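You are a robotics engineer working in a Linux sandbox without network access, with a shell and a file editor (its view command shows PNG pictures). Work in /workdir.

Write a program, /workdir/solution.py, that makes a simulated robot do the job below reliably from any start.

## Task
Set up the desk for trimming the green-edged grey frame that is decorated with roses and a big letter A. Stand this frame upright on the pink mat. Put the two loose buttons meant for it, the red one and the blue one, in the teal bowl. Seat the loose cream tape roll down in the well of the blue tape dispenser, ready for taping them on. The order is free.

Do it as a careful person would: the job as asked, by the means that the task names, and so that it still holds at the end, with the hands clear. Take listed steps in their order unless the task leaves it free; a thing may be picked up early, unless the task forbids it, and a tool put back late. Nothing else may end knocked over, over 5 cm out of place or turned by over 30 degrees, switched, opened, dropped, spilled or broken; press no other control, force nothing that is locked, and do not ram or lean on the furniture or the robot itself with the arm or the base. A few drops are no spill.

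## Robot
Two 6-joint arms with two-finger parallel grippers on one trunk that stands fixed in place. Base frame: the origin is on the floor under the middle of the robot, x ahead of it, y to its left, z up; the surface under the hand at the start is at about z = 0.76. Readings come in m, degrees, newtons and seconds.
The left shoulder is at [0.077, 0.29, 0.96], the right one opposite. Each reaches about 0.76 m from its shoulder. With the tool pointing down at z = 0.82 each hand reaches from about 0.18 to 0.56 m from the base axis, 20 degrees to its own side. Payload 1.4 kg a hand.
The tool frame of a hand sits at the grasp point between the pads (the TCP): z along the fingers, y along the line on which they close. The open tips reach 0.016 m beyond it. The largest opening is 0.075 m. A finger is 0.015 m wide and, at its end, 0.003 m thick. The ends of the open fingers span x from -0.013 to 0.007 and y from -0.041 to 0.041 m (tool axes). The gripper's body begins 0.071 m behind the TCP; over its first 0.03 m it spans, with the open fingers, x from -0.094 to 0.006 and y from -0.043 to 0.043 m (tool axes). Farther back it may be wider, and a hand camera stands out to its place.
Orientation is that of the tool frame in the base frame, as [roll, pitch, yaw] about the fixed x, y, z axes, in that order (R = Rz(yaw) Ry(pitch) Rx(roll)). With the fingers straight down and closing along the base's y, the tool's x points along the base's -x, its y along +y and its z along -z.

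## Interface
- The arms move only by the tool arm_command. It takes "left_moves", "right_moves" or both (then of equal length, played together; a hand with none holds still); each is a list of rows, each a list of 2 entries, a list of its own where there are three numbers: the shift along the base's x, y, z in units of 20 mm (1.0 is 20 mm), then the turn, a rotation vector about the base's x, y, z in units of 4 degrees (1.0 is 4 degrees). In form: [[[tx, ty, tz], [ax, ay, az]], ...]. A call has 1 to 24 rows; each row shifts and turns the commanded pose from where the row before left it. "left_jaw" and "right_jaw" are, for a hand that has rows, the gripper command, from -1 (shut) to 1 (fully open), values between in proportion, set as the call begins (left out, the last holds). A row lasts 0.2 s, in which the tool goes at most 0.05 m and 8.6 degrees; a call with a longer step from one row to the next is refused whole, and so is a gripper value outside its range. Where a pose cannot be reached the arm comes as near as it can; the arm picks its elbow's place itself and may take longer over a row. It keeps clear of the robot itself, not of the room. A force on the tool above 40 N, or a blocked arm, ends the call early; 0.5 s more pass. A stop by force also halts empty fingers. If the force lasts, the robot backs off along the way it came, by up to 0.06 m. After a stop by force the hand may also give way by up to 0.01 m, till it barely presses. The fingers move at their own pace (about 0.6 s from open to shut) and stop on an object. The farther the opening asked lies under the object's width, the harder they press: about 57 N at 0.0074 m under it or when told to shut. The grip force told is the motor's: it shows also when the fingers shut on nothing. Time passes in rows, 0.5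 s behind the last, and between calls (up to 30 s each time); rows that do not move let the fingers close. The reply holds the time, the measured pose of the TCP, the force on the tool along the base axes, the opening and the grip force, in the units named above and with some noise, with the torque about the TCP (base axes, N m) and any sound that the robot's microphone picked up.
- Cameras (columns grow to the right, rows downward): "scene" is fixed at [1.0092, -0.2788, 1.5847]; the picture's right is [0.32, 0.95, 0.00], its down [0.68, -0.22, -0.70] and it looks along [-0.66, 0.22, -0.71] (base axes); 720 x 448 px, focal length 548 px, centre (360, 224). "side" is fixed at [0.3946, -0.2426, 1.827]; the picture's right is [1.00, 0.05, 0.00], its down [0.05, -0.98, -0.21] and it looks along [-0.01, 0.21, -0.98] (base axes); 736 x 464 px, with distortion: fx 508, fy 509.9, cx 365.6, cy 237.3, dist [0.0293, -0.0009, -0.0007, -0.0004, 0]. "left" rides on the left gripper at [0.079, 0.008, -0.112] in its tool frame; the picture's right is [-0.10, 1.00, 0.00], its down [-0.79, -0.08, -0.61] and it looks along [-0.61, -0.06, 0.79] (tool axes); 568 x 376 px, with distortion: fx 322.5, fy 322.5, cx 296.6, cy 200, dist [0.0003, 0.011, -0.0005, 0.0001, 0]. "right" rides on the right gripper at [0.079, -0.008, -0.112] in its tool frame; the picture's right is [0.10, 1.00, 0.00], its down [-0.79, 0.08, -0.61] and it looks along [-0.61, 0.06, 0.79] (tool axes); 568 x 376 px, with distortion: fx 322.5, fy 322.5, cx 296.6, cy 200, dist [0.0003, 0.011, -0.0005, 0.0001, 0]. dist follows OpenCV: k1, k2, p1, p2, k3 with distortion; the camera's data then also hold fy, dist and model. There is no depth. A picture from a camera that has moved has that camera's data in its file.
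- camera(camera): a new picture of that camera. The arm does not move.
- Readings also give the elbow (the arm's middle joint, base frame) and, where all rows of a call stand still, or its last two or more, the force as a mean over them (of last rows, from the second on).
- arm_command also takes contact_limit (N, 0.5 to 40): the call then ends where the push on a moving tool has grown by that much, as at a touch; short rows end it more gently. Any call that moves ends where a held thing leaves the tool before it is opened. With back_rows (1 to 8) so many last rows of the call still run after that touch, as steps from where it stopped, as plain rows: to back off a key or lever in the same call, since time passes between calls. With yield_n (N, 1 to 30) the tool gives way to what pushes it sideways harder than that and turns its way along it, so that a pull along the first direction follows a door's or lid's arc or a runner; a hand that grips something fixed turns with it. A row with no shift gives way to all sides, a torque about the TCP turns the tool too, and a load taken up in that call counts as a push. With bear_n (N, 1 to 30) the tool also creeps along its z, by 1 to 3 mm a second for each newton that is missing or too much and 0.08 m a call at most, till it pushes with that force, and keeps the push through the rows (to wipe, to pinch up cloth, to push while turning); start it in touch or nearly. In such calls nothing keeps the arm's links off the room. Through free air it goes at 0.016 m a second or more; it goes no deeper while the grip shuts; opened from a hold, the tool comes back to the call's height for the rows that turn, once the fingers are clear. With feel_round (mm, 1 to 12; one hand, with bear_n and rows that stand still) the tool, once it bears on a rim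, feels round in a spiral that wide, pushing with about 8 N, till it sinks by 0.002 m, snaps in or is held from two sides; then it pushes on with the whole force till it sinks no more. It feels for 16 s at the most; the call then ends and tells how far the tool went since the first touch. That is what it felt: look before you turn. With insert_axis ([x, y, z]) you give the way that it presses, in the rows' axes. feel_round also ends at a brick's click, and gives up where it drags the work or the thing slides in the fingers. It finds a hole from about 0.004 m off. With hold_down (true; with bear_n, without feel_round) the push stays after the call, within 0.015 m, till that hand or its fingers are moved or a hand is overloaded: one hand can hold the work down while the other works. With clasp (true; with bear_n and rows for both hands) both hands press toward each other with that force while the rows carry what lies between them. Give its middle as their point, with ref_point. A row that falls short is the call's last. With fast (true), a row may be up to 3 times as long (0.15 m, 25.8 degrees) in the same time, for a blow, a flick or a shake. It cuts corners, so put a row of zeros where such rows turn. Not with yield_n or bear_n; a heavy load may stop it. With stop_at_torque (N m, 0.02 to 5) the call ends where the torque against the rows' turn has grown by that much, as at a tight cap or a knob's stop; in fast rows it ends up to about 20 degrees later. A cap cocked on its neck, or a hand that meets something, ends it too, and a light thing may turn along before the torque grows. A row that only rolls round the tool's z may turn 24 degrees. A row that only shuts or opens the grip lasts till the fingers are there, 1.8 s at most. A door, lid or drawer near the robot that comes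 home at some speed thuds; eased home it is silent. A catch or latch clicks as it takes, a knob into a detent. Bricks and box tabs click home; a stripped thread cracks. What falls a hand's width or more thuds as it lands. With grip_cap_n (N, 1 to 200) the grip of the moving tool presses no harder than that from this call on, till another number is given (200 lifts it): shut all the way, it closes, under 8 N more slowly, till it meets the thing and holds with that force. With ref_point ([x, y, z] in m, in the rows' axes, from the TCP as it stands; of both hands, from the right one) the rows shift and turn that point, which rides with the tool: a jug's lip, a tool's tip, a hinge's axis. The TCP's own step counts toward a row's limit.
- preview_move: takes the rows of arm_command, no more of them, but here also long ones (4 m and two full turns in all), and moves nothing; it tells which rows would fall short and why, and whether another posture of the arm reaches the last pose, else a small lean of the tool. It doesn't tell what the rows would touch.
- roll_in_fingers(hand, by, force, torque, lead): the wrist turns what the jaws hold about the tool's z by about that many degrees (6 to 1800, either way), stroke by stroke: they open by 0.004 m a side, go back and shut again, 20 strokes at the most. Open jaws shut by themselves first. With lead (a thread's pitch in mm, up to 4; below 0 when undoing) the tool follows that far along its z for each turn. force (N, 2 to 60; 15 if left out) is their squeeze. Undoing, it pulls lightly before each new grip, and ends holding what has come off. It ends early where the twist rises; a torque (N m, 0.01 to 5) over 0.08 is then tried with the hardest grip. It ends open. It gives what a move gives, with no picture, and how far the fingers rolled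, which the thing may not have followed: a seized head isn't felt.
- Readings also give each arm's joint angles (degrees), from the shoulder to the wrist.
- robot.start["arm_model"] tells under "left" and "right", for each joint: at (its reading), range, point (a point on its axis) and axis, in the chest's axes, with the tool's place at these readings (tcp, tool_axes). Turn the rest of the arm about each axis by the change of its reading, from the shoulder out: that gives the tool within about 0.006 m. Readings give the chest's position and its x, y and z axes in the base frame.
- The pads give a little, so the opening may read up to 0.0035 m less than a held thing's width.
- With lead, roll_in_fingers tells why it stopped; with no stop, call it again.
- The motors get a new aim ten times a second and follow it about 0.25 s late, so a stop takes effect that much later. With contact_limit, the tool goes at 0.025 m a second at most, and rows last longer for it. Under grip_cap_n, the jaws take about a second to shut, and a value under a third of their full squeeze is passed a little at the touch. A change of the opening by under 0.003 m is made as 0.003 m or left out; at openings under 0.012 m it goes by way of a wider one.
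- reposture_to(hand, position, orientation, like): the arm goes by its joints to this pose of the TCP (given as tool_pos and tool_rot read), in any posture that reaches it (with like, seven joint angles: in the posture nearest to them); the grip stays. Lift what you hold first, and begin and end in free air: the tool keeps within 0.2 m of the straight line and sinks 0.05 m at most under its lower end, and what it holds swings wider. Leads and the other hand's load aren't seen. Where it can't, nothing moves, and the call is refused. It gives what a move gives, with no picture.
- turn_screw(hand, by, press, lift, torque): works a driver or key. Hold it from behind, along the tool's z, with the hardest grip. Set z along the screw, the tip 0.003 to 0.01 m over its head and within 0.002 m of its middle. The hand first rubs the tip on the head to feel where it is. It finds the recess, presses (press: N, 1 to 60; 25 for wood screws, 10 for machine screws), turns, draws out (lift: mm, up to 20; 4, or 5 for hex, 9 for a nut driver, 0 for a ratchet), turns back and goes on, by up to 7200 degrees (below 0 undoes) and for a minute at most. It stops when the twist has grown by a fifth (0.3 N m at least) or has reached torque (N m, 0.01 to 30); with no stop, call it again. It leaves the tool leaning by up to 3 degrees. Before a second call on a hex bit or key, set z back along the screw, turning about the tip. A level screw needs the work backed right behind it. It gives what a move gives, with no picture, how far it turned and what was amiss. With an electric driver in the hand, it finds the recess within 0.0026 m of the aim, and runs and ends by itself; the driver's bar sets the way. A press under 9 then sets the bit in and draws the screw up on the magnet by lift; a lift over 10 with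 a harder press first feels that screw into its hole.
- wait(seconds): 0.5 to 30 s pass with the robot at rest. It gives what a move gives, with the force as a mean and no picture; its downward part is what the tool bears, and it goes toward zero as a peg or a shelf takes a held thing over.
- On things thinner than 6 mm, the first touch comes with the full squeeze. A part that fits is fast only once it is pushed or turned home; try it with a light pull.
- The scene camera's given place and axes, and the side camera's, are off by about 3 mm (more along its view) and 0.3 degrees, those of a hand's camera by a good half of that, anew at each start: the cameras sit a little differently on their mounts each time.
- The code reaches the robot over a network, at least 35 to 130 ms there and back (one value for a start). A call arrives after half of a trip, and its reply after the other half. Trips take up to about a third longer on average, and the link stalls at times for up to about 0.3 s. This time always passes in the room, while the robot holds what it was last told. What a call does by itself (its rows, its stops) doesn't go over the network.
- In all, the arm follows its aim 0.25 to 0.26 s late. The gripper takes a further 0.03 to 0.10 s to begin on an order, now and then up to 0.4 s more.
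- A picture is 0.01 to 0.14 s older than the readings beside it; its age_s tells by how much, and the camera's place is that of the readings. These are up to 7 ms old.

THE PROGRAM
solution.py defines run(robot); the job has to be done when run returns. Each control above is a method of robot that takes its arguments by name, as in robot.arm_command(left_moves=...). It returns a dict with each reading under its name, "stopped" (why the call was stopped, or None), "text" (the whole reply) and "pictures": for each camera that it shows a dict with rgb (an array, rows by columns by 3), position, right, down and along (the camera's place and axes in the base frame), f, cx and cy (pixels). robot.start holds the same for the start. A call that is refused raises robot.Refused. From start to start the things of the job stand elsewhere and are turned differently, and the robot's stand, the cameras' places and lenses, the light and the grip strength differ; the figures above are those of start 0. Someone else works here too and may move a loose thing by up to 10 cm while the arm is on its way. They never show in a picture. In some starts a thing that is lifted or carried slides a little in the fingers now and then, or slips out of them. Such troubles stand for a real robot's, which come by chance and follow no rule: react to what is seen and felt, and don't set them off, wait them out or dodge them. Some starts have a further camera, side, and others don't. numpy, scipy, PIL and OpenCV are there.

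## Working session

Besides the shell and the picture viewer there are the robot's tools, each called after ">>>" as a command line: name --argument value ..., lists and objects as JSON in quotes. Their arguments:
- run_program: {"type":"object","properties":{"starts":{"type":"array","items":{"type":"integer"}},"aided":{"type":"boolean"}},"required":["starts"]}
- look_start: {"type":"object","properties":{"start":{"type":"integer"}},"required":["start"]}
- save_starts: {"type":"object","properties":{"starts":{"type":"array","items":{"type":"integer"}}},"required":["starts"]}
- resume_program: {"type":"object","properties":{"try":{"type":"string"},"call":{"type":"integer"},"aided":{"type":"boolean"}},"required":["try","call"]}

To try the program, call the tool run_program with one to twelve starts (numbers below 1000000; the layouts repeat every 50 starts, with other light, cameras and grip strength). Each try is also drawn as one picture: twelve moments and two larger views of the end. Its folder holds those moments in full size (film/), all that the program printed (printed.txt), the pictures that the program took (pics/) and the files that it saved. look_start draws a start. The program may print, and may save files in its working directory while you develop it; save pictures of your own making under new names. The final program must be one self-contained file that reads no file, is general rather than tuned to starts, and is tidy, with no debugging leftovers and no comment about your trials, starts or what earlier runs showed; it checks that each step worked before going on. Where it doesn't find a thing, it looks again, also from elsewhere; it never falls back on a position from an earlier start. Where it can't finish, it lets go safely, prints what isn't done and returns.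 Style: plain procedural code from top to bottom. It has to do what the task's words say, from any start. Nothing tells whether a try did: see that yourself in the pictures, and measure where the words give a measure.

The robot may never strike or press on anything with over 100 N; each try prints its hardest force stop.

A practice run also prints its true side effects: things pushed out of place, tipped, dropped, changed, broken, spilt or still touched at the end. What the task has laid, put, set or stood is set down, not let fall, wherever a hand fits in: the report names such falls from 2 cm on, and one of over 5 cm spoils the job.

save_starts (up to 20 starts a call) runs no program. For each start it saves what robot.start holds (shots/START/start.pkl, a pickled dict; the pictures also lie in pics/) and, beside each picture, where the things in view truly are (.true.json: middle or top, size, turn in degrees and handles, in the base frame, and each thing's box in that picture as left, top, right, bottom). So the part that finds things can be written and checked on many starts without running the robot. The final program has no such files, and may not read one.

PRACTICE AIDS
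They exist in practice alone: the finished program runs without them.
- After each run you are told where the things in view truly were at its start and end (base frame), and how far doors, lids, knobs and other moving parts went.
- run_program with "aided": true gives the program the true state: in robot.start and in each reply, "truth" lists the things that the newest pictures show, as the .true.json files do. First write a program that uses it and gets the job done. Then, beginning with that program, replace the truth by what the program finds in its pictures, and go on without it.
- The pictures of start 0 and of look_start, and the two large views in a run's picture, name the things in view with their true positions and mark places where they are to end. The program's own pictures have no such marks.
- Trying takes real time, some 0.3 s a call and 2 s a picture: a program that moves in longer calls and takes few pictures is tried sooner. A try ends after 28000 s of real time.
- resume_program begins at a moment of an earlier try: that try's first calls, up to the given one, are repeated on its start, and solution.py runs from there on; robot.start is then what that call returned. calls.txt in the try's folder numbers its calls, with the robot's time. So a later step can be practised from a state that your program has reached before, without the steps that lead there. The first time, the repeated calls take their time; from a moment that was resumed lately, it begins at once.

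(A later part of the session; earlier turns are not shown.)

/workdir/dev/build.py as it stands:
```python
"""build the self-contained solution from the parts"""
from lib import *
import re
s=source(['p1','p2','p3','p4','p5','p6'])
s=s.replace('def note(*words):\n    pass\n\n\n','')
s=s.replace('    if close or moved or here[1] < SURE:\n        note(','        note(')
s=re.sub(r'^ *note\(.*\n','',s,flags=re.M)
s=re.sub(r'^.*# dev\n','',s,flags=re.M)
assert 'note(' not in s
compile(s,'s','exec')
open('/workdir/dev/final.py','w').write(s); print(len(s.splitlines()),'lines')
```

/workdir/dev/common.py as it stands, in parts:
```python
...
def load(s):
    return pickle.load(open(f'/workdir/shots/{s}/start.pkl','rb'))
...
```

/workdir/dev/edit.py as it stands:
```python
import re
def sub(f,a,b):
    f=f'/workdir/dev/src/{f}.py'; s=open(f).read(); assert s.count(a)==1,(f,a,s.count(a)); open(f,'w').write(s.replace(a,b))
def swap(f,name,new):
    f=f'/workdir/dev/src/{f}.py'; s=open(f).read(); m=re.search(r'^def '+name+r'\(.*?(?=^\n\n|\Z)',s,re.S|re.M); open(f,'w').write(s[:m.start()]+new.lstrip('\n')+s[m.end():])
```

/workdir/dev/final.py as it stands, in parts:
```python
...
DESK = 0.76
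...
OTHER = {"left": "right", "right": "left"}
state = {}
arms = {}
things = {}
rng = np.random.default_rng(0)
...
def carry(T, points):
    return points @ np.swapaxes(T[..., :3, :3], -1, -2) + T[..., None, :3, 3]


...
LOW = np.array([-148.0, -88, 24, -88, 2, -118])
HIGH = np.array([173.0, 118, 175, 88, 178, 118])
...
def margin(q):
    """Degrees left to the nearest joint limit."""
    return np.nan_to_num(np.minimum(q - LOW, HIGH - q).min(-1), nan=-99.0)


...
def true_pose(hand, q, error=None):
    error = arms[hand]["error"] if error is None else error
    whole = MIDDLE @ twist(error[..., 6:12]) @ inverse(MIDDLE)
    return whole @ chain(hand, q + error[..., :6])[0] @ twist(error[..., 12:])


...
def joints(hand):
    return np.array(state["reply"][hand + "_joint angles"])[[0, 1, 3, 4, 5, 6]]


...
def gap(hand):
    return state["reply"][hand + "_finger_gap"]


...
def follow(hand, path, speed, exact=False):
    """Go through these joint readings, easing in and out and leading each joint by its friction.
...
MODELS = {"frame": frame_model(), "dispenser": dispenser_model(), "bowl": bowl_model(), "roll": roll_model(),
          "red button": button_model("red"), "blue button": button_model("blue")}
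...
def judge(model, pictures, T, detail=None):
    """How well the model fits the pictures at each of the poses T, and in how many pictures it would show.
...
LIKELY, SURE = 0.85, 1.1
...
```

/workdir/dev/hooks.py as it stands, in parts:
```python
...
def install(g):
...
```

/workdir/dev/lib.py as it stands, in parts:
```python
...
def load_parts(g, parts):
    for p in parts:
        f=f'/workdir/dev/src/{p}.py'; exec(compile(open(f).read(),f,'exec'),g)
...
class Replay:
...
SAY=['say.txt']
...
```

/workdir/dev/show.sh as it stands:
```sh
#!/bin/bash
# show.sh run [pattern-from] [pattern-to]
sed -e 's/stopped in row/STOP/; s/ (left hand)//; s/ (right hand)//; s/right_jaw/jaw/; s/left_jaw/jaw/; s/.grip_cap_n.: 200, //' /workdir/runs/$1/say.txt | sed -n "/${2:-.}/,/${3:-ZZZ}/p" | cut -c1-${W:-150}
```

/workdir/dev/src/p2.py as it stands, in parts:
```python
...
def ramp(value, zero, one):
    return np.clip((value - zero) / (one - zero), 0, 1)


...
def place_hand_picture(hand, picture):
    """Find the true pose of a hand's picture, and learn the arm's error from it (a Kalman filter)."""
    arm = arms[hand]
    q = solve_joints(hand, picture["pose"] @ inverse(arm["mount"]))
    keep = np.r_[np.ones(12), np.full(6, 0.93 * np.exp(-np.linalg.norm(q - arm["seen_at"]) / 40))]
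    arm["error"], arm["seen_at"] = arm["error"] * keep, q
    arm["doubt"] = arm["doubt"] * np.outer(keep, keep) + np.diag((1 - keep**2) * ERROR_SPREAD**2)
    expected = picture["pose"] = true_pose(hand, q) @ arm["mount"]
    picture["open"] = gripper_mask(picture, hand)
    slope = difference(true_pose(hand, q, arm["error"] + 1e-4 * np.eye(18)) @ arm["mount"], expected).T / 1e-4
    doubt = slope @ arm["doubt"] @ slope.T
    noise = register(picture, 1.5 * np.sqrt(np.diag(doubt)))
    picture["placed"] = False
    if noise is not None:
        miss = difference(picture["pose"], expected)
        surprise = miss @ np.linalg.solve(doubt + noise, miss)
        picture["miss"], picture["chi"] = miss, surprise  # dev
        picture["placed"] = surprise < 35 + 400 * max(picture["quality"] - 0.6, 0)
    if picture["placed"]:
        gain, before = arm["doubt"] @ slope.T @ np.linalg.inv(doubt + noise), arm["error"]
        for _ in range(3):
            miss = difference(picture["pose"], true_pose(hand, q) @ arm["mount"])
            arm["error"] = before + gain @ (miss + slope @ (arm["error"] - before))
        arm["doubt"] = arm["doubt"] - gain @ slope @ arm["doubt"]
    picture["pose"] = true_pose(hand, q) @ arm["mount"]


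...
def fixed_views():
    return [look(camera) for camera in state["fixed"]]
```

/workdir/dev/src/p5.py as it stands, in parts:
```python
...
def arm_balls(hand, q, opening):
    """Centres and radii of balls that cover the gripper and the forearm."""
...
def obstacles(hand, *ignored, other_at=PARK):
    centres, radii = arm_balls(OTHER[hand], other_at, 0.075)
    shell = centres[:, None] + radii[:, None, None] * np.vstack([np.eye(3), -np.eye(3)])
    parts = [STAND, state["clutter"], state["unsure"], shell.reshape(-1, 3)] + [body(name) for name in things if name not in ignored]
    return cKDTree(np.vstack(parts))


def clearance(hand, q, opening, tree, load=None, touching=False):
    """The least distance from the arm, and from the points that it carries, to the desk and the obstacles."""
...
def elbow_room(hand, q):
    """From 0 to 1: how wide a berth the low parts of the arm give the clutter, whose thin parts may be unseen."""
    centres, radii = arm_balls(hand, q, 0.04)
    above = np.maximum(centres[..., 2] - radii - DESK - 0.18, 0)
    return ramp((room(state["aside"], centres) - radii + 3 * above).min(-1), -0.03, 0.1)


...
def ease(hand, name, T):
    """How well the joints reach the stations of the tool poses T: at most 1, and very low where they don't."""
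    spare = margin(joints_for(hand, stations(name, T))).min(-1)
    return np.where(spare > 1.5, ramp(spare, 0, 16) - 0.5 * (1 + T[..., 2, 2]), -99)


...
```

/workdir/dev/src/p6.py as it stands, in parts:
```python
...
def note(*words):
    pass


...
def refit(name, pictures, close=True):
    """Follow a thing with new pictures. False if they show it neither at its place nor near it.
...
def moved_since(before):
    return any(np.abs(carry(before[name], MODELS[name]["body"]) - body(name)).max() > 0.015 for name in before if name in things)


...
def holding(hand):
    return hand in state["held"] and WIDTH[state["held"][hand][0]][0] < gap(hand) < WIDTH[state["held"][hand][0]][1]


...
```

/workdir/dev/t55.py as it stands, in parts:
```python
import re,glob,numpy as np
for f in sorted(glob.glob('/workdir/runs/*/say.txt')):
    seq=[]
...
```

```bash
cd /workdir/dev; W=190 ./show.sh 025_start103 | grep -n . | sed -n 1,150p
```

```text
1:  #1 t=3.2 l n=12  [0.23, 0.5023, 1.1305] F [2.1, 1.1, 1.7] gap 0.0749 0.1  
2:  #2 t=7.1 r n=16  [0.2302, -0.5044, 1.1308] F [1.2, 0.2, -0.7] gap 0.0749 0.1  
3:  #5 t=13.0 l n=18  [0.3758, 0.301, 1.1141] F [2.6, 2.5, 3.3] gap 0.0749 0.1  
4:  pic#6 l  q=0.62 a=1108 chi=8 [ 1.6 -4.4 -0.3  0.9  0.4  0.7]
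5:  #7 t=19.1 l n=24  [0.3092, 0.0853, 1.069] F [-1.1, 2.2, -1.2] gap 0.0749 0.1  
6:  pic#8 l  q=0.70 a=1965 chi=9 [-0.2 -0.5 -2.9  1.5 -0.5  0. ]
7:  #9 t=24.5 l n=21  [0.3029, 0.2654, 1.1094] F [-0.3, -2.2, 3.0] gap 0.0749 0.1  
8:  pic#10 l  q=0.61 a=1733 chi=2 [ 0.1 -1.7  0.6  0.2 -0.2 -0.2]
9:  #11 t=30.5 l n=24  [0.2402, 0.4872, 1.1229] F [-0.8, -1.5, -3.0] gap 0.0749 0.0  
10:  #12 t=31.9 l n=4  [0.231, 0.5037, 1.1284] F [0.2, -2.2, -2.9] gap 0.0749 0.1  
11:  #13 t=36.2 r n=18  [0.3748, -0.2998, 1.1158] F [-1.1, -0.7, -0.1] gap 0.0749 0.0  
12:  pic#14 r  q=0.68 a=1621 chi=9 [-0.3 -1.8  3.1  1.6 -0.5  0.5]
13:  #15 t=42.3 r n=24  [0.3097, -0.0851, 1.0701] F [1.4, 0.4, 1.3] gap 0.0749 0.0  
14:  pic#16 r  q=0.68 a=1949 chi=2 [ 2.3  1.2  2.1 -0.3  0.2 -0.1]
15:  #17 t=47.6 r n=21  [0.3033, -0.2655, 1.1116] F [0.8, 1.6, 1.3] gap 0.0749 0.1  
16:  pic#18 r  q=0.67 a=1776 chi=10 [3.8 0.7 1.  0.6 0.1 0.6]
17:  #19 t=53.6 r n=24  [0.2417, -0.4855, 1.1235] F [-2.1, 4.1, -7.4] gap 0.0749 0.1  
18:  #20 t=55.0 r n=4  [0.2309, -0.5029, 1.1283] F [-0.9, 2.1, -3.6] gap 0.0749 0.1  
19:find frame [414.7 291.8 829. ] yaw 154 err [ 2.7 -0.2  0. ] -0.0 [1.63]
20:find dispenser [504.4 -11.2 788. ] yaw 0 [1.67]
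21:find bowl [ 416.3 -235.7  783. ] yaw 0 err [ 3.3 -2.7  0. ] [2.03]
22:find roll [447.9 122.7 785.5] yaw -27 err [ 3.9 -0.3  0.5] 1.4 [1.61 0.03]
23:find red button [544.9 125.6 762. ] yaw 0 err [ 2.9 -0.4  0. ] [ 1.55 -0.06]
24:find blue button [343.5  39.6 762. ] yaw 0 err [ 3.5 -1.4  0. ] [ 1.83 -0.06]
25:PLAN roll left final 7.6 place [ 0.511 -0.011  0.781] skew [15.  0. -0.] q [ 27.  40.  87.  52.  78. -92.] [ 40.  51.  65.  38. 111.  35.]
26:  #23 t=72.0 l n=1 {'jaw': 0.28} [0.2315, 0.5047, 1.1289] F [-0.8, -1.1, -2.9] gap 0.0479 0.0  
27:  #24 t=77.5 l n=24  [0.4215, 0.2807, 0.9707] F [-7.1, 0.2, -3.5] gap 0.0479 0.0  
28:  #25 t=80.3 l n=11  [0.4747, 0.1175, 0.9076] F [1.4, -2.1, 11.4] gap 0.0476 0.0  
29:refit frame [440.6 177.7 829. ] yaw -179 err [  2.6 -11.3 -14. ] 36.1 [0.03 1.16] True
30:  #28 t=81.8 l n=1  [0.4516, 0.1262, 0.8641] F [-0.4, -0.7, 0.7] gap 0.0479 0.0  
31:  pic#29 l  q=0.59 a=579 chi=4 [-1.1 -1.6  1.6  0.7 -0.1 -0.1]
32:refit roll [432.5 136.8 785.5] yaw -33 [0.63 0.81] False
33:setback
34:  #30 t=84.8 l n=9  [0.4336, 0.1524, 0.8853] F [-5.2, 1.7, -0.2] gap 0.0479 0.0  
35:  #31 t=90.2 l n=24  [0.2322, 0.5086, 1.0832] F [1.1, 1.6, 4.0] gap 0.0479 0.0  
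36:TRAVEL FAILED ('left', array([-50., -10.,  80.,  80.,  90.,   0.]), 0.2)
37:  #32 t=94.6 l n=19  [0.3741, 0.3019, 1.1156] F [-0.3, -0.2, 0.4] gap 0.0479 0.0  
38:  pic#33 l  q=0.73 a=1855 chi=2 [-0.9 -1.2  1.2  0.1 -0.   0.3]
39:  #34 t=100.6 l n=24  [0.3092, 0.0864, 1.0697] F [-1.8, 2.2, -2.6] gap 0.0479 0.1  
40:  pic#35 l  q=0.79 a=2318 chi=1 [ 0.2  0.5  0.1  0.2 -0.1  0. ]
41:  #36 t=105.9 l n=21  [0.3024, 0.266, 1.1113] F [0.4, -0.9, 2.1] gap 0.0479 0.1  
42:  pic#37 l  q=0.73 a=2096 chi=1 [ 0.7 -2.  -0.3  0.1 -0.  -0.1]
43:  #38 t=111.9 l n=24  [0.2397, 0.4892, 1.1261] F [-0.4, -1.9, -4.7] gap 0.0479 0.1  
44:  #39 t=113.3 l n=4  [0.2294, 0.5056, 1.1299] F [-0.6, -2.2, -3.2] gap 0.0479 0.1  
45:  #40 t=117.6 r n=18  [0.3742, -0.3009, 1.1163] F [0.5, -1.8, 2.2] gap 0.0749 0.0  
46:  pic#41 r  q=0.93 a=2321 chi=3 [-2.7 -1.1 -0.5  0.4 -0.1 -0. ]
47:  #42 t=123.6 r n=24  [0.3098, -0.0838, 1.0693] F [-1.1, -2.3, -2.9] gap 0.0749 0.1  
48:  pic#43 r  q=0.74 a=2201 chi=2 [ 0.6  0.3  0.7 -0.3 -0.  -0.2]
49:  #44 t=128.9 r n=21  [0.3037, -0.2641, 1.1105] F [-0.8, 0.9, 1.7] gap 0.0749 0.2  
50:  pic#45 r  q=0.90 a=2456 chi=7 [ 2.6 -0.2  1.1  0.5  0.   0.5]
51:  #46 t=135.0 r n=24  [0.2415, -0.4859, 1.123] F [-0.5, 2.0, -2.7] gap 0.0749 0.1  
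52:  #47 t=136.4 r n=4  [0.2301, -0.5035, 1.1278] F [-0.3, 2.3, -3.3] gap 0.0749 0.2  
53:find frame [431.4 186.2 829. ] yaw 177 err [ 9.4 -0.8  4. ] 36.7 [0.54 0.55]
54:find dispenser [504.5 -11.1 788. ] yaw 0 [1.63 1.83]
55:find bowl [ 416.6 -235.6  783. ] yaw 0 err [ 3.6 -2.6  0. ] [2.02 2.22]
56:find roll [188.1 -76.1 785.5] yaw 37 err [-127.9 -211.1    9.5] 26.4 [0.67 0.15]
57:find red button [544.9 125.5 762. ] yaw 0 err [ 2.9 -0.5  0. ] [ 1.55 -0.06  2.  ]
58:find blue button [343.8  39.8 762. ] yaw 0 err [ 3.8 -1.2  0. ] [ 1.77 -0.06  2.22]
59:  #50 t=150.4 l n=16  [0.3627, 0.3461, 1.0844] F [-1.0, 0.1, 0.9] gap 0.0479 0.0  
60:  pic#51 l  q=0.70 a=1413 chi=2 [-0.6 -0.7  1.1 -0.1  0.   0.3]
61:  #52 t=156.2 l n=24  [0.2804, 0.0701, 1.0358] F [-3.0, 4.8, -3.8] gap 0.0479 0.0  
62:  #53 t=157.1 l n=1  [0.2804, 0.0701, 1.0359] F [-1.3, 3.6, -2.7] gap 0.0479 0.1  
63:  pic#54 l  q=0.74 a=1995 chi=1 [-0.2  0.8 -0.4  0.2 -0.1  0. ]
64:  #55 t=162.0 l n=19  [0.3029, 0.2928, 1.1033] F [0.1, -2.2, 1.6] gap 0.0479 0.1  
65:  pic#56 l  q=0.60 a=1474 chi=5 [ 2.2 -2.8  1.8  0.1  0.1 -0.2]
66:  #57 t=167.9 l n=24  [0.241, 0.4832, 1.1207] F [-3.1, -3.1, -7.0] gap 0.0479 0.1  
67:  #58 t=169.5 l n=5  [0.2307, 0.5042, 1.1283] F [0.1, -2.5, -3.0] gap 0.0479 0.0  
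68:  #59 t=174.0 r n=19  [0.3728, -0.3765, 1.0827] F [-0.3, -2.0, 2.7] gap 0.0749 0.1  
69:  pic#60 r  q=0.79 a=1456 chi=3 [-2.5 -1.6 -0.9  0.5 -0.2  0. ]
70:  #61 t=179.8 r n=24  [0.2825, -0.0416, 1.0591] F [-1.7, -4.0, -3.8] gap 0.0749 0.1  
71:  pic#62 r  q=0.78 a=2077 chi=2 [ 0.1 -0.1 -0.7 -0.3 -0.  -0.3]
72:  #63 t=185.7 r n=24  [0.2618, -0.1794, 1.1034] F [1.7, -0.3, 2.8] gap 0.0749 0.1  
73:  #64 t=187.1 r n=4  [0.2587, -0.1792, 1.1012] F [-0.7, -0.2, 1.0] gap 0.0749 0.1  
74:  pic#65 r  q=0.50 a=1361 chi=5 [-1.3 -1.5 -1.8  0.5 -0.2  0.4]
75:  #66 t=193.1 r n=24  [0.2704, -0.4282, 1.1167] F [-2.1, 3.7, -5.2] gap 0.0749 0.1  
76:  #67 t=195.7 r n=10  [0.232, -0.5034, 1.1271] F [0.8, 1.6, -3.7] gap 0.0749 0.0  
77:find frame [780.1 517.9 829. ] yaw 87 err [358.1 330.9   4. ] -52.8 [0.46]
78:find dispenser [504.8 -11.1 788. ] yaw 0 [1.63 1.83]
79:find bowl [ 416.1 -235.3  783. ] yaw 0 err [ 3.1 -2.3  0. ] [2.02 2.22]
80:find roll [183.2 107.9 785.5] yaw -4 err [-132.8  -27.1    9.5] -14.9 [0.7  0.09]
81:find red button [544.5 125.  762. ] yaw 0 err [ 2.5 -1.   0. ] [ 1.55 -0.01  2.  ]
82:find blue button [343.8  39.3 762. ] yaw 0 err [ 3.8 -1.7  0. ] [1.72 0.01 2.17]
83:PLAN red button left final 6.5 place [ 0.416 -0.235  0.776] skew [0. 0. 0.] q [ 23.  51.  78.  27. 101.  20.] [58. 68. 47. 24. 90. -2.]
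84:  #70 t=206.0 l n=1 {'jaw': 0.06666666666666665} [0.2315, 0.5042, 1.1296] F [0.3, -1.5, -0.4] gap 0.0399 0.1  
85:  #71 t=211.3 l n=23  [0.5119, 0.117, 0.829] F [-2.6, 2.4, 0.7] gap 0.0399 0.1  
86:  #74 t=212.6 l n=1  [0.512, 0.1169, 0.829] F [-2.5, 2.1, 1.0] gap 0.0399 0.1  
87:  pic#75 l  q=0.77 a=694 chi=3 [-1.2  1.3  0.7  0.2  0.5 -0.1]
88:refit red button [545.  125.2 762. ] yaw 0 err [ 3.  -0.8  0. ] [1.74 1.74] False
89:  #76 t=214.8 l n=6  [0.5273, 0.1197, 0.8135] F [-5.5, 1.6, 0.4] gap 0.0399 0.1  
90:  #77 t=216.8 l n=7  [0.5388, 0.118, 0.7903] F [-5.4, 1.5, 0.8] gap 0.0399 0.1  
91:  #78 t=217.6 l n=1  [0.5388, 0.118, 0.7903] F [-5.9, 1.3, 0.7] gap 0.0399 0.1  
92:  pic#79 l  q=0.77 a=494 chi=9 [-1.2 -1.9  1.5  0.1  0.4 -0.3]
93:refit red button [544.9 125.7 762. ] yaw 0 err [ 2.9 -0.3  0. ] [1.79 1.79] False
94:  #80 t=219.4 l n=4  [0.5428, 0.1203, 0.7904] F [-3.7, 0.2, 1.2] gap 0.0399 0.1  
95:  #81 t=220.8 l n=4  [0.5409, 0.1202, 0.7898] F [1.4, -0.9, 1.6] gap 0.0399 0.0  
96:  #82 t=222.3 l n=4  [0.5384, 0.1216, 0.7889] F [-2.9, 0.9, 0.1] gap 0.0399 0.0  
97:  #83 t=223.7 l n=4  [0.5401, 0.12, 0.7891] F [-3.1, 2.0, 0.9] gap 0.0399 0.1  
98:  #84 t=225.3 l n=5  [0.5394, 0.1205, 0.781] F [-0.4, 0.0, 1.3] gap 0.0399 0.0  
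99:  #85 t=226.9 l n=5  [0.5392, 0.1205, 0.7806] F [-1.6, 0.6, 4.7] gap 0.0399 0.1  
100:down 0.8 [ 0.3 -0.1 -1. ]
101:  #86 t=228.2 l n=2 {'jaw': -1.0} [0.5413, 0.1177, 0.7803] F [-3.0, 1.2, 4.5] gap 0.0203 54.8  
102:took red button left
103:  #87 t=230.6 l n=9  [0.5404, 0.1197, 0.8196] F [0.0, -0.1, -1.9] gap 0.0203 54.9  
104:  #88 t=236.1 l n=19  [0.4094, -0.2402, 0.8535] F [-4.2, 5.9, 0.0] gap 0.0203 54.7  
105:  #89 t=237.8 l n=5  [0.4093, -0.2403, 0.8535] F [-3.6, 5.8, 0.6] gap 0.0203 55.2  
106:  pic#90 l  q=0.71 a=527 chi=9 [ 0.4  2.1 -3.1  0.6  0.1  0.1]
107:refit bowl [ 416.7 -232.5  783. ] yaw 0 err [3.7 0.5 0. ] [1.99 1.99] False
108:  #93 t=240.4 l n=6  [0.404, -0.2376, 0.8422] F [4.7, -7.7, -0.5] gap 0.0203 54.8  
109:  #94 t=242.4 l n=7  [0.4053, -0.2399, 0.832] F [-4.3, 5.4, -0.1] gap 0.0203 55.3  
110:  #95 t=244.0 l n=5  [0.4061, -0.237, 0.8192] F [0.5, 0.4, 1.3] gap 0.0203 55.1  
111:  #96 t=245.8 l n=5  [0.4057, -0.2404, 0.8105] F [4.0, -7.3, -0.1] gap 0.0203 55.2  
112:  #97 t=247.5 l n=5  [0.4035, -0.2386, 0.8019] F [7.2, -10.6, 1.5] gap 0.0203 55.0  
113:down -5.5
114:  #98 t=248.6 l n=2 {'jaw': -0.16533333333333344} [0.4032, -0.2384, 0.8015] F [6.3, -9.4, -2.2] gap 0.0311 0.0  
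115:  #99 t=251.2 l n=10  [0.3876, -0.2058, 0.8424] F [3.8, -7.0, -0.5] gap 0.0311 0.1  
116:  #100 t=252.1 l n=1  [0.3877, -0.2057, 0.8424] F [4.0, -5.1, -0.2] gap 0.0311 0.0  
117:  pic#101 l  q=0.64 a=434 chi=8 [-3.1  0.6 -1.1  0.4  0.1 -0.2]
118:in bowl red button [ 415.5 -231.7  769. ] yaw 0 err [ 4.5 -0.7  0. ] [1.24]
119:  #104 t=258.2 l n=24  [0.3064, 0.4968, 1.1162] F [2.2, 0.5, 1.6] gap 0.0311 0.1  
120:  #105 t=259.6 l n=4  [0.2311, 0.5045, 1.1322] F [2.4, 1.8, 2.2] gap 0.0311 0.0  
121:  #106 t=263.8 l n=18  [0.3748, 0.3003, 1.121] F [0.7, 1.0, 1.8] gap 0.0311 0.1  
122:  pic#107 l  q=0.73 a=1866 chi=2 [-0.9 -1.1  0.3  0.1  0.   0.3]
123:  #108 t=269.8 l n=24  [0.3118, 0.0856, 1.071] F [-1.9, 3.1, -2.9] gap 0.0311 0.1  
124:  pic#109 l  q=0.79 a=2318 chi=1 [-0.1  1.4  0.3 -0.1 -0.2  0. ]
125:  #110 t=275.1 l n=21  [0.3052, 0.2669, 1.1117] F [0.4, -2.8, 1.8] gap 0.0311 0.0  
126:  pic#111 l  q=0.73 a=2124 chi=2 [ 0.6 -1.7  0.7 -0.1 -0.1 -0.1]
127:  #112 t=281.1 l n=24  [0.2442, 0.4865, 1.1248] F [-1.7, -3.5, -5.0] gap 0.0311 0.1  
128:  #113 t=282.5 l n=4  [0.2328, 0.5051, 1.1297] F [-0.8, -1.7, -3.4] gap 0.0311 0.0  
129:  #114 t=286.7 r n=18  [0.3745, -0.3, 1.1173] F [0.9, -1.3, 2.4] gap 0.0749 0.0  
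130:  pic#115 r  q=0.93 a=2354 chi=1 [-1.9 -0.4 -0.8  0.1 -0.  -0. ]
131:  #116 t=292.7 r n=24  [0.3097, -0.085, 1.0695] F [-1.9, -3.1, -3.7] gap 0.0749 0.1  
132:  pic#117 r  q=0.72 a=2119 chi=2 [ 0.5  0.4  0.6 -0.3 -0.  -0.2]
133:  #118 t=298.0 r n=21  [0.3031, -0.2644, 1.1105] F [-0.1, 2.6, 2.1] gap 0.0749 0.1  
134:  pic#119 r  q=0.90 a=2414 chi=7 [ 2.8 -0.1  1.   0.4  0.   0.5]
135:  #120 t=304.0 r n=24  [0.2436, -0.4858, 1.1246] F [-0.9, 2.9, -7.0] gap 0.0749 0.1  
136:  #121 t=305.4 r n=4  [0.232, -0.5033, 1.1295] F [-0.4, 2.1, -2.2] gap 0.0749 0.0  
137:find frame [806.2 422.  829. ] yaw 91 err [384.2 235.    4. ] -48.9 [0.53]
138:find dispenser [504.4 -10.9 788. ] yaw 0 [1.64 1.84]
139:find bowl [ 416.5 -235.7  783. ] yaw 0 err [ 3.5 -2.7  0. ] [1.96 2.16]
140:find roll [281.  465.2 785.5] yaw -0 err [-35.  330.2   9.5] -11.1 [0.6  0.14]
141:find red button [ 415.  -232.9  769. ] yaw 0 err [ 4.  -1.9  0. ] [0.61 2.34]
142:find blue button [344.   39.7 762. ] yaw 0 err [ 4.  -1.3  0. ] [1.79 0.82 2.24]
143:  #124 t=320.6 l n=19  [0.3702, 0.3253, 1.1103] F [1.5, 2.7, 2.3] gap 0.0311 0.2  
144:  pic#125 l  q=0.70 a=1507 chi=2 [-0.3 -0.6  0.8  0.   0.   0.4]
145:  #126 t=326.6 l n=24  [0.2591, 0.0581, 1.0747] F [-0.9, 1.5, -1.9] gap 0.0311 0.0  
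146:  #127 t=328.4 l n=6  [0.2253, 0.0287, 1.0742] F [-0.5, 2.2, -2.0] gap 0.0311 0.1  
147:  pic#128 l  q=0.68 a=1701 chi=3 [ 1.4  1.7 -0.5  0.1 -0.2  0.1]
148:  #129 t=332.9 l n=17  [0.2727, 0.224, 1.1012] F [-0.3, -2.5, 2.7] gap 0.0311 0.0  
149:  pic#130 l  q=0.62 a=1415 chi=1 [ 0.3  0.2 -0.5 -0.1 -0.1 -0.2]
150:  #131 t=338.8 l n=24  [0.2516, 0.4721, 1.1248] F [-0.7, 1.1, -1.1] gap 0.0311 0.0  
```

View /workdir/runs/025_start103/film.png

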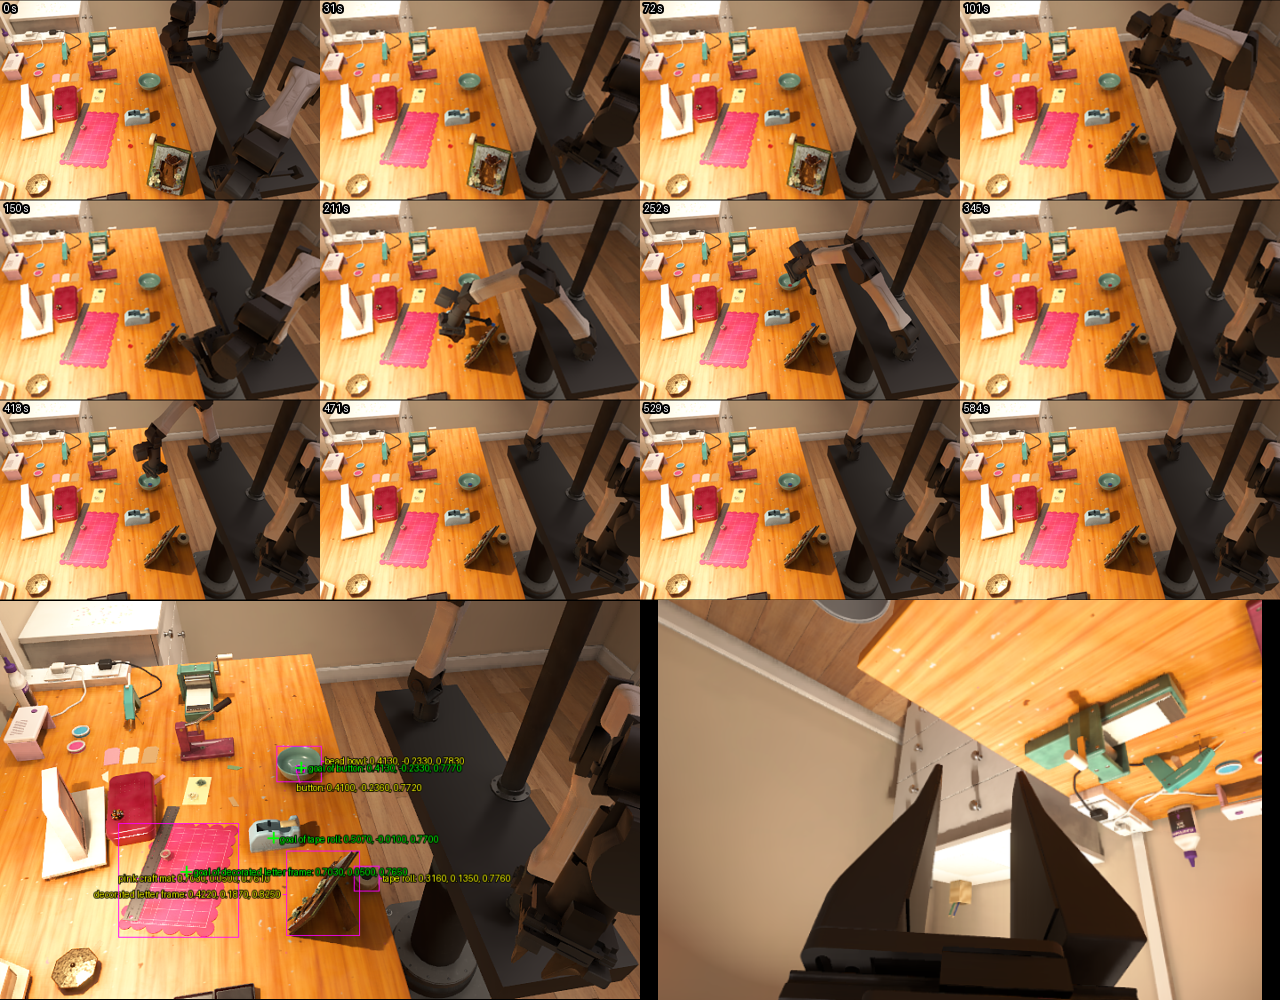

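```bash
cd /workdir/dev; cat t53.py; cat /workdir/runs/025_start103/calls.txt | sed -n 20,32p | cut -c1-200; ls /workdir/runs/025_start103 /workdir/runs/025_start103/film; ls /workdir/runs/025_start103/pics | head -50; python3 - <<'E'
import pickle, numpy as np
start,log=pickle.load(open('/workdir/runs/025_start103/log.pkl','rb'))
for i,(n,kw,rep) in enumerate(log[:33]):
    t=rep.get('truth') or []
    print(i+1,n,kw.get('camera',''),rep.get('time'),[(x['name'][:9],x['centre'],x['yaw']) for x in t if x['name'] in('decorated letter frame','tape roll')])
for i in (23,24): print(log[i][2]['text'][:1500])
E
```

```text
# t53.py RUN out.png idx... : montage of logged pictures
from lib import *
from PIL import Image
run=sys.argv[1]; start,log=pickle.load(open(f'/workdir/runs/{run}/log.pkl','rb'))
ims=[]
for i in map(int,sys.argv[3:]):
    n,kw,r=log[i-1]; im=Image.fromarray(np.asarray(r['pictures'][kw['camera']]['rgb'])); ims.append(im.resize((568,376)))
W=2 if len(ims)<5 else 3; H=(len(ims)+W-1)//W; M=Image.new('RGB',(568*W,376*H))
for k,im in enumerate(ims): M.paste(im,(568*(k%W),376*(k//W)))
M.save('/workdir/tmp/'+sys.argv[2])
20 55.0 s arm_command
21 55.5 s camera
22 55.6 s camera
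23 72.0 s arm_command
24 77.5 s arm_command
25 80.3 s arm_command
26 80.4 s camera
27 80.5 s camera
28 81.8 s arm_command
29 81.9 s camera
30 84.8 s arm_command
31 90.2 s arm_command
32 94.6 s arm_command
/workdir/runs/025_start103:
calls.txt
film
film.png
log.pkl
pics
printed.txt
say.txt
solution.py
source.py

/workdir/runs/025_start103/film:
00_0s.png
01_31s.png
02_72s.png
03_101s.png
04_150s.png
05_211s.png
06_252s.png
07_345s.png
08_418s.png
09_471s.png
10_529s.png
11_584s.png
000_left.json
000_left.png
000_right.json
000_right.png
000_scene.json
000_scene.png
000_side.json
000_side.png
004_scene.json
004_scene.png
005_side.json
005_side.png
008_left.json
008_left.png
011_left.json
011_left.png
014_left.json
014_left.png
020_right.json
020_right.png
023_right.json
023_right.png
026_right.json
026_right.png
030_scene.json
030_scene.png
031_side.json
031_side.png
037_scene.json
037_scene.png
038_side.json
038_side.png
040_left.json
040_left.png
045_left.json
045_left.png
048_left.json
048_left.png
051_left.json
051_left.png
056_right.json
056_right.png
059_right.json
059_right.png
061_right.json
061_right.png
065_scene.json
065_scene.png
066_side.json
066_side.png
1 arm_command  3.2 [('decorated', [0.412, 0.292, 0.829], 154.0), ('tape roll', [0.444, 0.123, 0.785], 152.0)]
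2 arm_command  7.1 [('decorated', [0.412, 0.292, 0.829], 154.0), ('tape roll', [0.444, 0.123, 0.785], 152.0)]
3 camera scene None [('decorated', [0.412, 0.292, 0.829], 154.0), ('tape roll', [0.444, 0.123, 0.785], 152.0)]
4 camera side None [('decorated', [0.412, 0.292, 0.829], 154.0), ('tape roll', [0.444, 0.123, 0.785], 152.0)]
5 arm_command  13.0 [('decorated', [0.412, 0.292, 0.829], 154.0), ('tape roll', [0.444, 0.123, 0.785], 152.0)]
6 camera left None [('decorated', [0.412, 0.292, 0.829], 154.0), ('tape roll', [0.444, 0.123, 0.785], 152.0)]
7 arm_command  19.1 [('decorated', [0.412, 0.292, 0.829], 154.0), ('tape roll', [0.444, 0.123, 0.785], 152.0)]
8 camera left None [('decorated', [0.412, 0.292, 0.829], 154.0), ('tape roll', [0.444, 0.123, 0.785], 152.0)]
9 arm_command  24.5 [('decorated', [0.412, 0.292, 0.829], 154.0), ('tape roll', [0.444, 0.123, 0.785], 152.0)]
10 camera left None [('decorated', [0.412, 0.292, 0.829], 154.0), ('tape roll', [0.444, 0.123, 0.785], 152.0)]
11 arm_command  30.5 [('decorated', [0.412, 0.292, 0.829], 154.0), ('tape roll', [0.444, 0.123, 0.785], 152.0)]
12 arm_command  31.9 [('decorated', [0.412, 0.292, 0.829], 154.0), ('tape roll', [0.444, 0.123, 0.785], 152.0)]
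13 arm_command  36.2 [('decorated', [0.412, 0.292, 0.829], 154.0), ('tape roll', [0.444, 0.123, 0.785], 152.0)]
14 camera right None [('decorated', [0.412, 0.292, 0.829], 154.0), ('tape roll', [0.444, 0.123, 0.785], 152.0)]
15 arm_command  42.3 [('decorated', [0.412, 0.292, 0.829], 154.0), ('tape roll', [0.444, 0.123, 0.785], 152.0)]
16 camera right None [('decorated', [0.412, 0.292, 0.829], 154.0), ('tape roll', [0.444, 0.123, 0.785], 152.0)]
17 arm_command  47.6 [('decorated', [0.412, 0.292, 0.829], 154.0), ('tape roll', [0.444, 0.123, 0.785], 152.0)]
18 camera right None [('decorated', [0.412, 0.292, 0.829], 154.0), ('tape roll', [0.444, 0.123, 0.785], 152.0)]
19 arm_command  53.6 [('decorated', [0.412, 0.292, 0.829], 154.0), ('tape roll', [0.444, 0.123, 0.785], 152.0)]
20 arm_command  55.0 [('decorated', [0.412, 0.292, 0.829], 154.0), ('tape roll', [0.444, 0.123, 0.785], 152.0)]
21 camera scene None [('decorated', [0.412, 0.292, 0.829], 154.0), ('tape roll', [0.444, 0.123, 0.785], 152.0)]
22 camera side None [('decorated', [0.412, 0.292, 0.829], 154.0), ('tape roll', [0.444, 0.123, 0.785], 152.0)]
23 arm_command  72.0 [('decorated', [0.412, 0.292, 0.829], 154.0), ('tape roll', [0.444, 0.123, 0.785], 152.0)]
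24 arm_command  77.5 [('decorated', [0.412, 0.292, 0.829], 154.0), ('tape roll', [0.444, 0.123, 0.785], 152.0)]
25 arm_command  80.3 [('decorated', [0.438, 0.194, 0.843], 158.0), ('tape roll', [0.444, 0.123, 0.785], 152.0)]
26 camera scene None [('decorated', [0.443, 0.19, 0.843], 158.0), ('tape roll', [0.444, 0.123, 0.785], 152.0)]
27 camera side None [('decorated', [0.438, 0.189, 0.843], 145.0), ('tape roll', [0.444, 0.123, 0.785], 152.0)]
28 arm_command  81.8 [('decorated', [0.426, 0.177, 0.826], 143.0), ('tape roll', [0.316, 0.134, 0.777], 104.0)]
29 camera left None [('decorated', [0.426, 0.177, 0.826], 143.0)]
30 arm_command  84.8 [('decorated', [0.426, 0.177, 0.826], 143.0)]
31 arm_command  90.2 [('decorated', [0.422, 0.187, 0.825], 140.0)]
32 arm_command  94.6 [('decorated', [0.422, 0.187, 0.825], 140.0)]
33 camera left None [('decorated', [0.422, 0.187, 0.825], 140.0), ('tape roll', [0.316, 0.135, 0.776], 11.0)]
time: 77.5
left_tool_pos: [0.4215, 0.2807, 0.9707]
left_tool_rot: [-177.6, 14.2, 108.3]
left_contact_force: [-7.1, 0.2, -3.5]
left_torque: [0.05, 0.06, 0.04]
left_finger_gap: 0.0479
left_grasp_force: 0.0
left_joint angles: [3.0, 20.7, 0.0, 80.9, 75.4, 76.0, -68.7]
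left_elbow: [0.1732, 0.2939, 1.2071]
right_tool_pos: [0.2311, -0.5034, 1.1289]
right_tool_rot: [179.9, 29.8, 129.8]
right_contact_force: [-1.4, 1.2, -2.3]
right_torque: [-0.05, 0.03, 0.05]
right_finger_gap: 0.0749
right_grasp_force: 0.0
right_joint angles: [-50.0, -10.0, 0.0, 80.2, 80.0, 90.0, 0.2]
right_elbow: [0.0441, -0.28, 1.2201]
left joints allow a turn about the tool's z of: [40.0, -190.0]
chest position: [-0.0001, -0.0001, 0.9601]
chest axes: [[1.0, 0.0, 0.0], [0.0, 1.0, 0.0], [0.0, 0.0, 1.0]]
time: 80.3
left_tool_pos: [0.4747, 0.1175, 0.9076]
left_tool_rot: [170.5, 11.4, 59.8]
left_contact_force: [1.4, -2.1, 11.4]
left_torque: [0.06, 0.33, 0.12]
left_finger_gap: 0.0476
left_grasp_force: 0.0
left_joint angles: [24.8, 33.0, 0.0, 77.9, 60.6, 77.9, -93.5]
left_elbow: [0.2091, 0.2312, 1.1809]
right_tool_pos: [0.2312, -0.5034, 1.129]
right_tool_rot: [179.9, 29.8, 129.8]
right_contact_force: [-1.1, 1.2, -2.2]
right_torque: [-0.07, 0.01, -0.01]
right_finger_gap: 0.0749
right_grasp_force: 0.1
right_joint angles: [-50.0, -9.9, 0.0, 80.1, 80.0, 90.0, 0.2]
right_elbow: [0.0441, -0.28, 1.2201]
left joints allow a turn about the tool's z of: [20.0, -220.0]
chest position: [-0.0002, -0.0002, 0.9601]
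chest axes: [[1.0, 0.0, 0.0001], [0.0, 1.0, 0.0001], [-0.0001, -0.0001, 1.0]]
```

```bash
cd /workdir/dev; cat > t70.py <<'E'
from lib import *
import lib; lib.SAY[0]='/dev/null'
g={}; load_parts(g,['p1','p2','p3','p4','p5','p6'])
start,log=pickle.load(open('/workdir/runs/025_start103/log.pkl','rb'))
R=Replay('025_start103'); g['begin'](R)
from scipy.spatial import cKDTree
from scipy.spatial.transform import Rotation
F=g['carry'](g['standing'](0.412,0.292,154.0),g['MODELS']['frame']['body']); tree=cKDTree(F)
rep=log[22][2]
T=g['pose'](Rotation.from_euler('xyz',rep['left_tool_rot'],degrees=True).as_matrix(),rep['left_tool_pos'])
for i in (23,24):
    out=[]
    for s,a in log[i][1]['left_moves']:
        T=g['pose'](Rotation.from_rotvec(np.radians(4*np.array(a))).as_matrix()@T[:3,:3],T[:3,3]+0.02*np.array(s))
        c,r=g['arm_balls']('left',g['solve_joints']('left',T),0.048)
        out.append(round(1e3*(tree.query(c)[0]-r).min()))
    print('call',i+1,'clearance mm from the frame where it first stood',out)
E
python3 t70.py; for d in /workdir/runs/0{19,20,21,22,25}_*; do grep -H 'True' $d/say.txt | sed 's#/workdir/runs/##; s#/say.txt##' | cut -c1-120; done; ls -d /workdir/runs/0{19,20,21,22,25}_* | wc -l
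```

```text
call 24 clearance mm from the frame where it first stood [315, 308, 298, 290, 281, 272, 262, 252, 241, 231, 220, 208, 196, 184, 171, 159, 146, 134, 122, 110, 99, 87, 76, 65]
call 25 clearance mm from the frame where it first stood [53, 43, 32, 21, 23, 36, 40, 42, 45, 47, 47]
019_start10:refit frame [437.9 249.7 829. ] yaw -104 err [-7.1  8.7  0. ] 1.1 [1.26 1.42] True
019_start2:refit frame [321.6 276.8 829. ] yaw 97 err [  5.6 -11.2   0. ] -0.9 [0.57 1.56] True
019_start23:refit roll [512.7  -5.1 785.5] yaw 95 err [ 2.7  1.9 -0.5] 0.9 [0.03 1.68] True
021_start19:refit frame [372.8 355.7 829. ] yaw -142 err [-4.2 -0.3  1. ] 0.0 [0.15 1.56] True
021_start24:refit frame [444.9 443.7 829. ] yaw 17 err [ 4.9 -2.3  1. ] -0.8 [0.03 1.62] True
021_start28:refit frame [450.9 358.3 829. ] yaw 34 err [2.9 0.3 1. ] 0.9 [0.29 1.48] True
021_start31:refit frame [399.8  74.3 829. ] yaw 113 err [-2.2 -3.7  1. ] -0.4 [0.25 1.74] True
022_start33:refit blue button [ 331.1 -148.4  762. ] yaw 0 err [-4.9 -6.4  0. ] [0.13 2.08] True
022_start34:refit frame [401.1 196.  829. ] yaw 15 err [2.1 1.  1. ] 0.3 [0.18 1.77] True
022_start36:refit blue button [246.6 -87.3 762. ] yaw 0 err [-4.4  3.7  0. ] [0.15 1.78] True
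022_start39:refit frame [466.9 167.3 829. ] yaw -45 err [ 8.9 -6.7  1. ] 0.8 [0.55 1.4 ] True
022_start61:refit frame [374.3  61.3 829. ] yaw 41 err [-3.7  4.3  1. ] -1.4 [0.28 1.61] True
022_start88:refit frame [273.1 156.4 829. ] yaw -87 err [ 5.1 -0.6  1. ] 0.9 [0.13 1.44] True
025_start103:refit frame [440.6 177.7 829. ] yaw -179 err [  2.6 -11.3 -14. ] 36.1 [0.03 1.16] True
48grep: /workdir/runs/020_start16/say.txt: No such file or directory
grep: /workdir/runs/020_start17/say.txt: No such file or directory
```

```bash
cd /workdir/dev; python3 - <<'E'
from edit import *
swap('p5','travel','''
def near_frame(hand, q):
    """Whether the arm is so low and so near the standing frame that someone could move this into its way."""
    if "frame" not in things or load_of(hand)[0] == "frame":
        return np.zeros(q.shape[:-1], bool)
    centres, radii = arm_balls(hand, q, gap(hand))
    away = np.linalg.norm(centres[..., :2] - things["frame"][:2, 3], axis=-1) - radii
    return ((away < 0.19) & (centres[..., 2] - radii < DESK + 0.155)).any(-1)


def load_of(hand):
    """The name of what the hand has taken, and its pose in the tool's axes."""
    return state["held"].get(hand, (None, None))


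def step_lengths(hand, ways):
    places = true_pose(hand, ways)[..., :3, 3]
    steps = np.linalg.norm(np.diff(places, axis=-2, prepend=places[..., :1, :]), axis=-1)
    return steps + 0.002 * np.abs(np.diff(ways, axis=-2, prepend=ways[..., :1, :])).max(-1)


def find_way(hand, goal):
    """Joint readings along a short way to the goal that keeps clear, and low with a load. None if there is none."""
    name, grip = load_of(hand)
    tree, start = obstacles(hand, name, other_at=joints(OTHER[hand])), joints(hand)
    load = None if name is None else carry(grip, MODELS[name]["body"][::1 + len(MODELS[name]["body"]) // 150])
    ends = clearance(hand, np.array([start, goal]), gap(hand), tree, load)

    def through(bends, count):
        corners = np.broadcast_arrays(start, *np.moveaxis(bends.clip(LOW + 2, HIGH - 2), -2, 0), goal)
        return np.concatenate([np.linspace(a, b, count, axis=-2) for a, b in zip(corners, corners[1:])], -2)

    def best_bends(bends, least):
        """Of these pairs of bends, that of the best way, or None if none keeps clear; and how crowded that way gets."""
        ways = through(bends, 13)
        steps, free = step_lengths(hand, ways), clearance(hand, ways, gap(hand), tree, load)
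        gone, heights = steps.cumsum(1), true_pose(hand, ways)[..., 2, 3]
        wanted = np.minimum(ends[0] + 0.1 * gone, ends[1] + 0.1 * (gone[:, -1:] - gone)) - 0.004
        safe = (free >= np.minimum(wanted, least)).all(1)
        crowding = 1 - elbow_room(hand, ways)
        risk = 8 * (heights - heights[0, [0, -1]].max()).clip(0) if name else 3 * near_frame(hand, ways)
        cost = (steps * (1 + 6 * ramp(free, 0.03, 0) ** 2 + 2 * crowding + risk)).sum(1)
        best = np.argmin(np.where(safe, cost, np.inf))
        return bends[best] if safe[best] else None, crowding[best].max() - crowding[best, [0, -1]].max()

    def stir(count):
        return rng.normal(size=(count, 2, 6)) * [6, 6, 8, 9, 7, 7]

    for count, wildness in [(1, 0.0), (70, 1.0), (150, 2.0), (300, 3.0)]:
        least = 0.03 - 0.006 * wildness
        direct = start + np.sort(rng.uniform(0, 1, (count, 2, 1)), 1) * (goal - start)
        detour = wildness * rng.uniform(0.15, 1, (count, 1, 1)) * (stir(count) + [0, -12, 0, 6, 0, 0])
        bends, crowded = best_bends(direct + detour, least)
        if bends is not None and (wildness or crowded < 0.2):
            break
    else:
        return None
    for size in (0.6, 0.4, 0.25) if name or near_frame(hand, through(bends, 13)).any() else ():
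        bends = best_bends(bends + size * np.linspace(0, 1, 60)[:, None, None] * stir(60), least)[0]
    return through(bends, 30)


def frame_moved():
    before = {"frame": things["frame"]}
    refit("frame", fixed_views(), close=False)
    return moved_since(before)


def travel(hand, goal, speed=0.16, turns_left=2):
    """Go to the joint readings goal. False if there is no way, or on a stop.

    Near the frame the arm goes in short legs, and looks before each whether the frame is still where it was.
    """
    name = load_of(hand)[0]
    way = find_way(hand, goal) if margin(goal) > -1 else None
    if way is None:
        return False
    legs = np.ceil(np.cumsum(step_lengths(hand, way) * near_frame(hand, way)) / 0.045)
    for leg in np.unique(legs[1:]):
        if name and not holding(hand):
            return False
        if leg and frame_moved():
            still_free = clearance(hand, goal, gap(hand), obstacles(hand, name, other_at=joints(OTHER[hand]))) > 0.01
            return still_free and turns_left > 0 and travel(hand, goal, speed, turns_left - 1)
        if not follow(hand, way[legs == leg], speed):
            return False
    if name is None and np.abs(arms[hand]["aim"] - arms[hand]["drag"] - joints(hand)).max() > 1.5:
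        arms[hand]["aim"] = joints(hand) + arms[hand]["drag"]
    return True
''')
sub('p6','''    if close or moved or here[1] < SURE:
        note("refit", name, (there if moved else here)[0], [here[1], there[1]], moved)''','''    if close or moved or here[1] < SURE:  # dev
        note("refit", name, (there if moved else here)[0], [here[1], there[1], judge(MODELS[name], pictures, things[name][None])[1][0]], moved)''')
E
sed -i "/if close or moved or here/d" build.py; python3 build.py; python3 - <<'E'
import sys; sys.path.insert(0,'/workdir/dev')
from lib import *
import lib, hooks; lib.SAY[0]=None
g={}; load_parts(g,hooks.PARTS); hooks.install(g)
R=Replay('025_start103')
class Stop(Exception): pass
t0=g['take']
def take(plan):
    hand=plan['hand']; goal=g['joints_for'](hand,g['things'][plan['name']]@plan['skew']@plan['hold']@g['BACK'])
    for k in range(3):
        t=time.process_time(); way=g['find_way'](hand,goal); legs=np.ceil(np.cumsum(g['step_lengths'](hand,way)*g['near_frame'](hand,way))/0.045)
        print(time.process_time()-t,[ (int(l),g['true_pose'](hand,way[legs==l][-1])[:3,3].round(3).tolist()) for l in np.unique(legs[1:])])
    raise Stop
g['take']=take
try: g['run'](R)
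except (Stop,Done) as e: print(repr(e))
E
```

```text
1611 lines
  pic#6 l  q=0.62 a=1108 chi=8 [ 1.6 -4.4 -0.3  0.9  0.4  0.7]
  pic#8 l  q=0.70 a=1965 chi=9 [-0.2 -0.5 -2.9  1.5 -0.5  0. ]
  pic#10 l  q=0.61 a=1733 chi=2 [ 0.1 -1.7  0.6  0.2 -0.2 -0.2]
  pic#14 r  q=0.68 a=1621 chi=9 [-0.3 -1.8  3.1  1.6 -0.5  0.5]
  pic#16 r  q=0.68 a=1949 chi=2 [ 2.3  1.2  2.1 -0.3  0.2 -0.1]
  pic#18 r  q=0.67 a=1776 chi=10 [3.8 0.7 1.  0.6 0.1 0.6]
find frame [414.7 291.8 829. ] yaw 154 err [ 2.7 -0.2  0. ] -0.0 [1.63]
find dispenser [504.4 -11.2 788. ] yaw 0 [1.67]
find bowl [ 416.3 -235.7  783. ] yaw 0 err [ 3.3 -2.7  0. ] [2.03]
find roll [447.9 122.7 785.5] yaw -27 err [ 3.9 -0.3  0.5] 1.4 [1.61 0.03]
find red button [544.9 125.6 762. ] yaw 0 err [ 2.9 -0.4  0. ] [ 1.55 -0.06]
find blue button [343.5  39.6 762. ] yaw 0 err [ 3.5 -1.4  0. ] [ 1.83 -0.06]
PLAN roll left final 7.6 place [ 0.511 -0.011  0.781] skew [15.  0. -0.] q [ 27.  40.  87.  52.  78. -92.] [ 40.  51.  65.  38. 111.  35.]
0.3416366790000005 [(0, [0.439, 0.17, 0.935]), (1, [0.446, 0.155, 0.909]), (2, [0.452, 0.138, 0.876]), (3, [0.453, 0.133, 0.866])]
0.3564821600000023 [(0, [0.442, 0.162, 0.935]), (1, [0.449, 0.148, 0.903]), (2, [0.453, 0.135, 0.871]), (3, [0.453, 0.133, 0.866])]
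0.3711123399999998 [(0, [0.44, 0.154, 0.937]), (1, [0.448, 0.144, 0.905]), (2, [0.452, 0.135, 0.873]), (3, [0.453, 0.133, 0.866])]
Stop()
```

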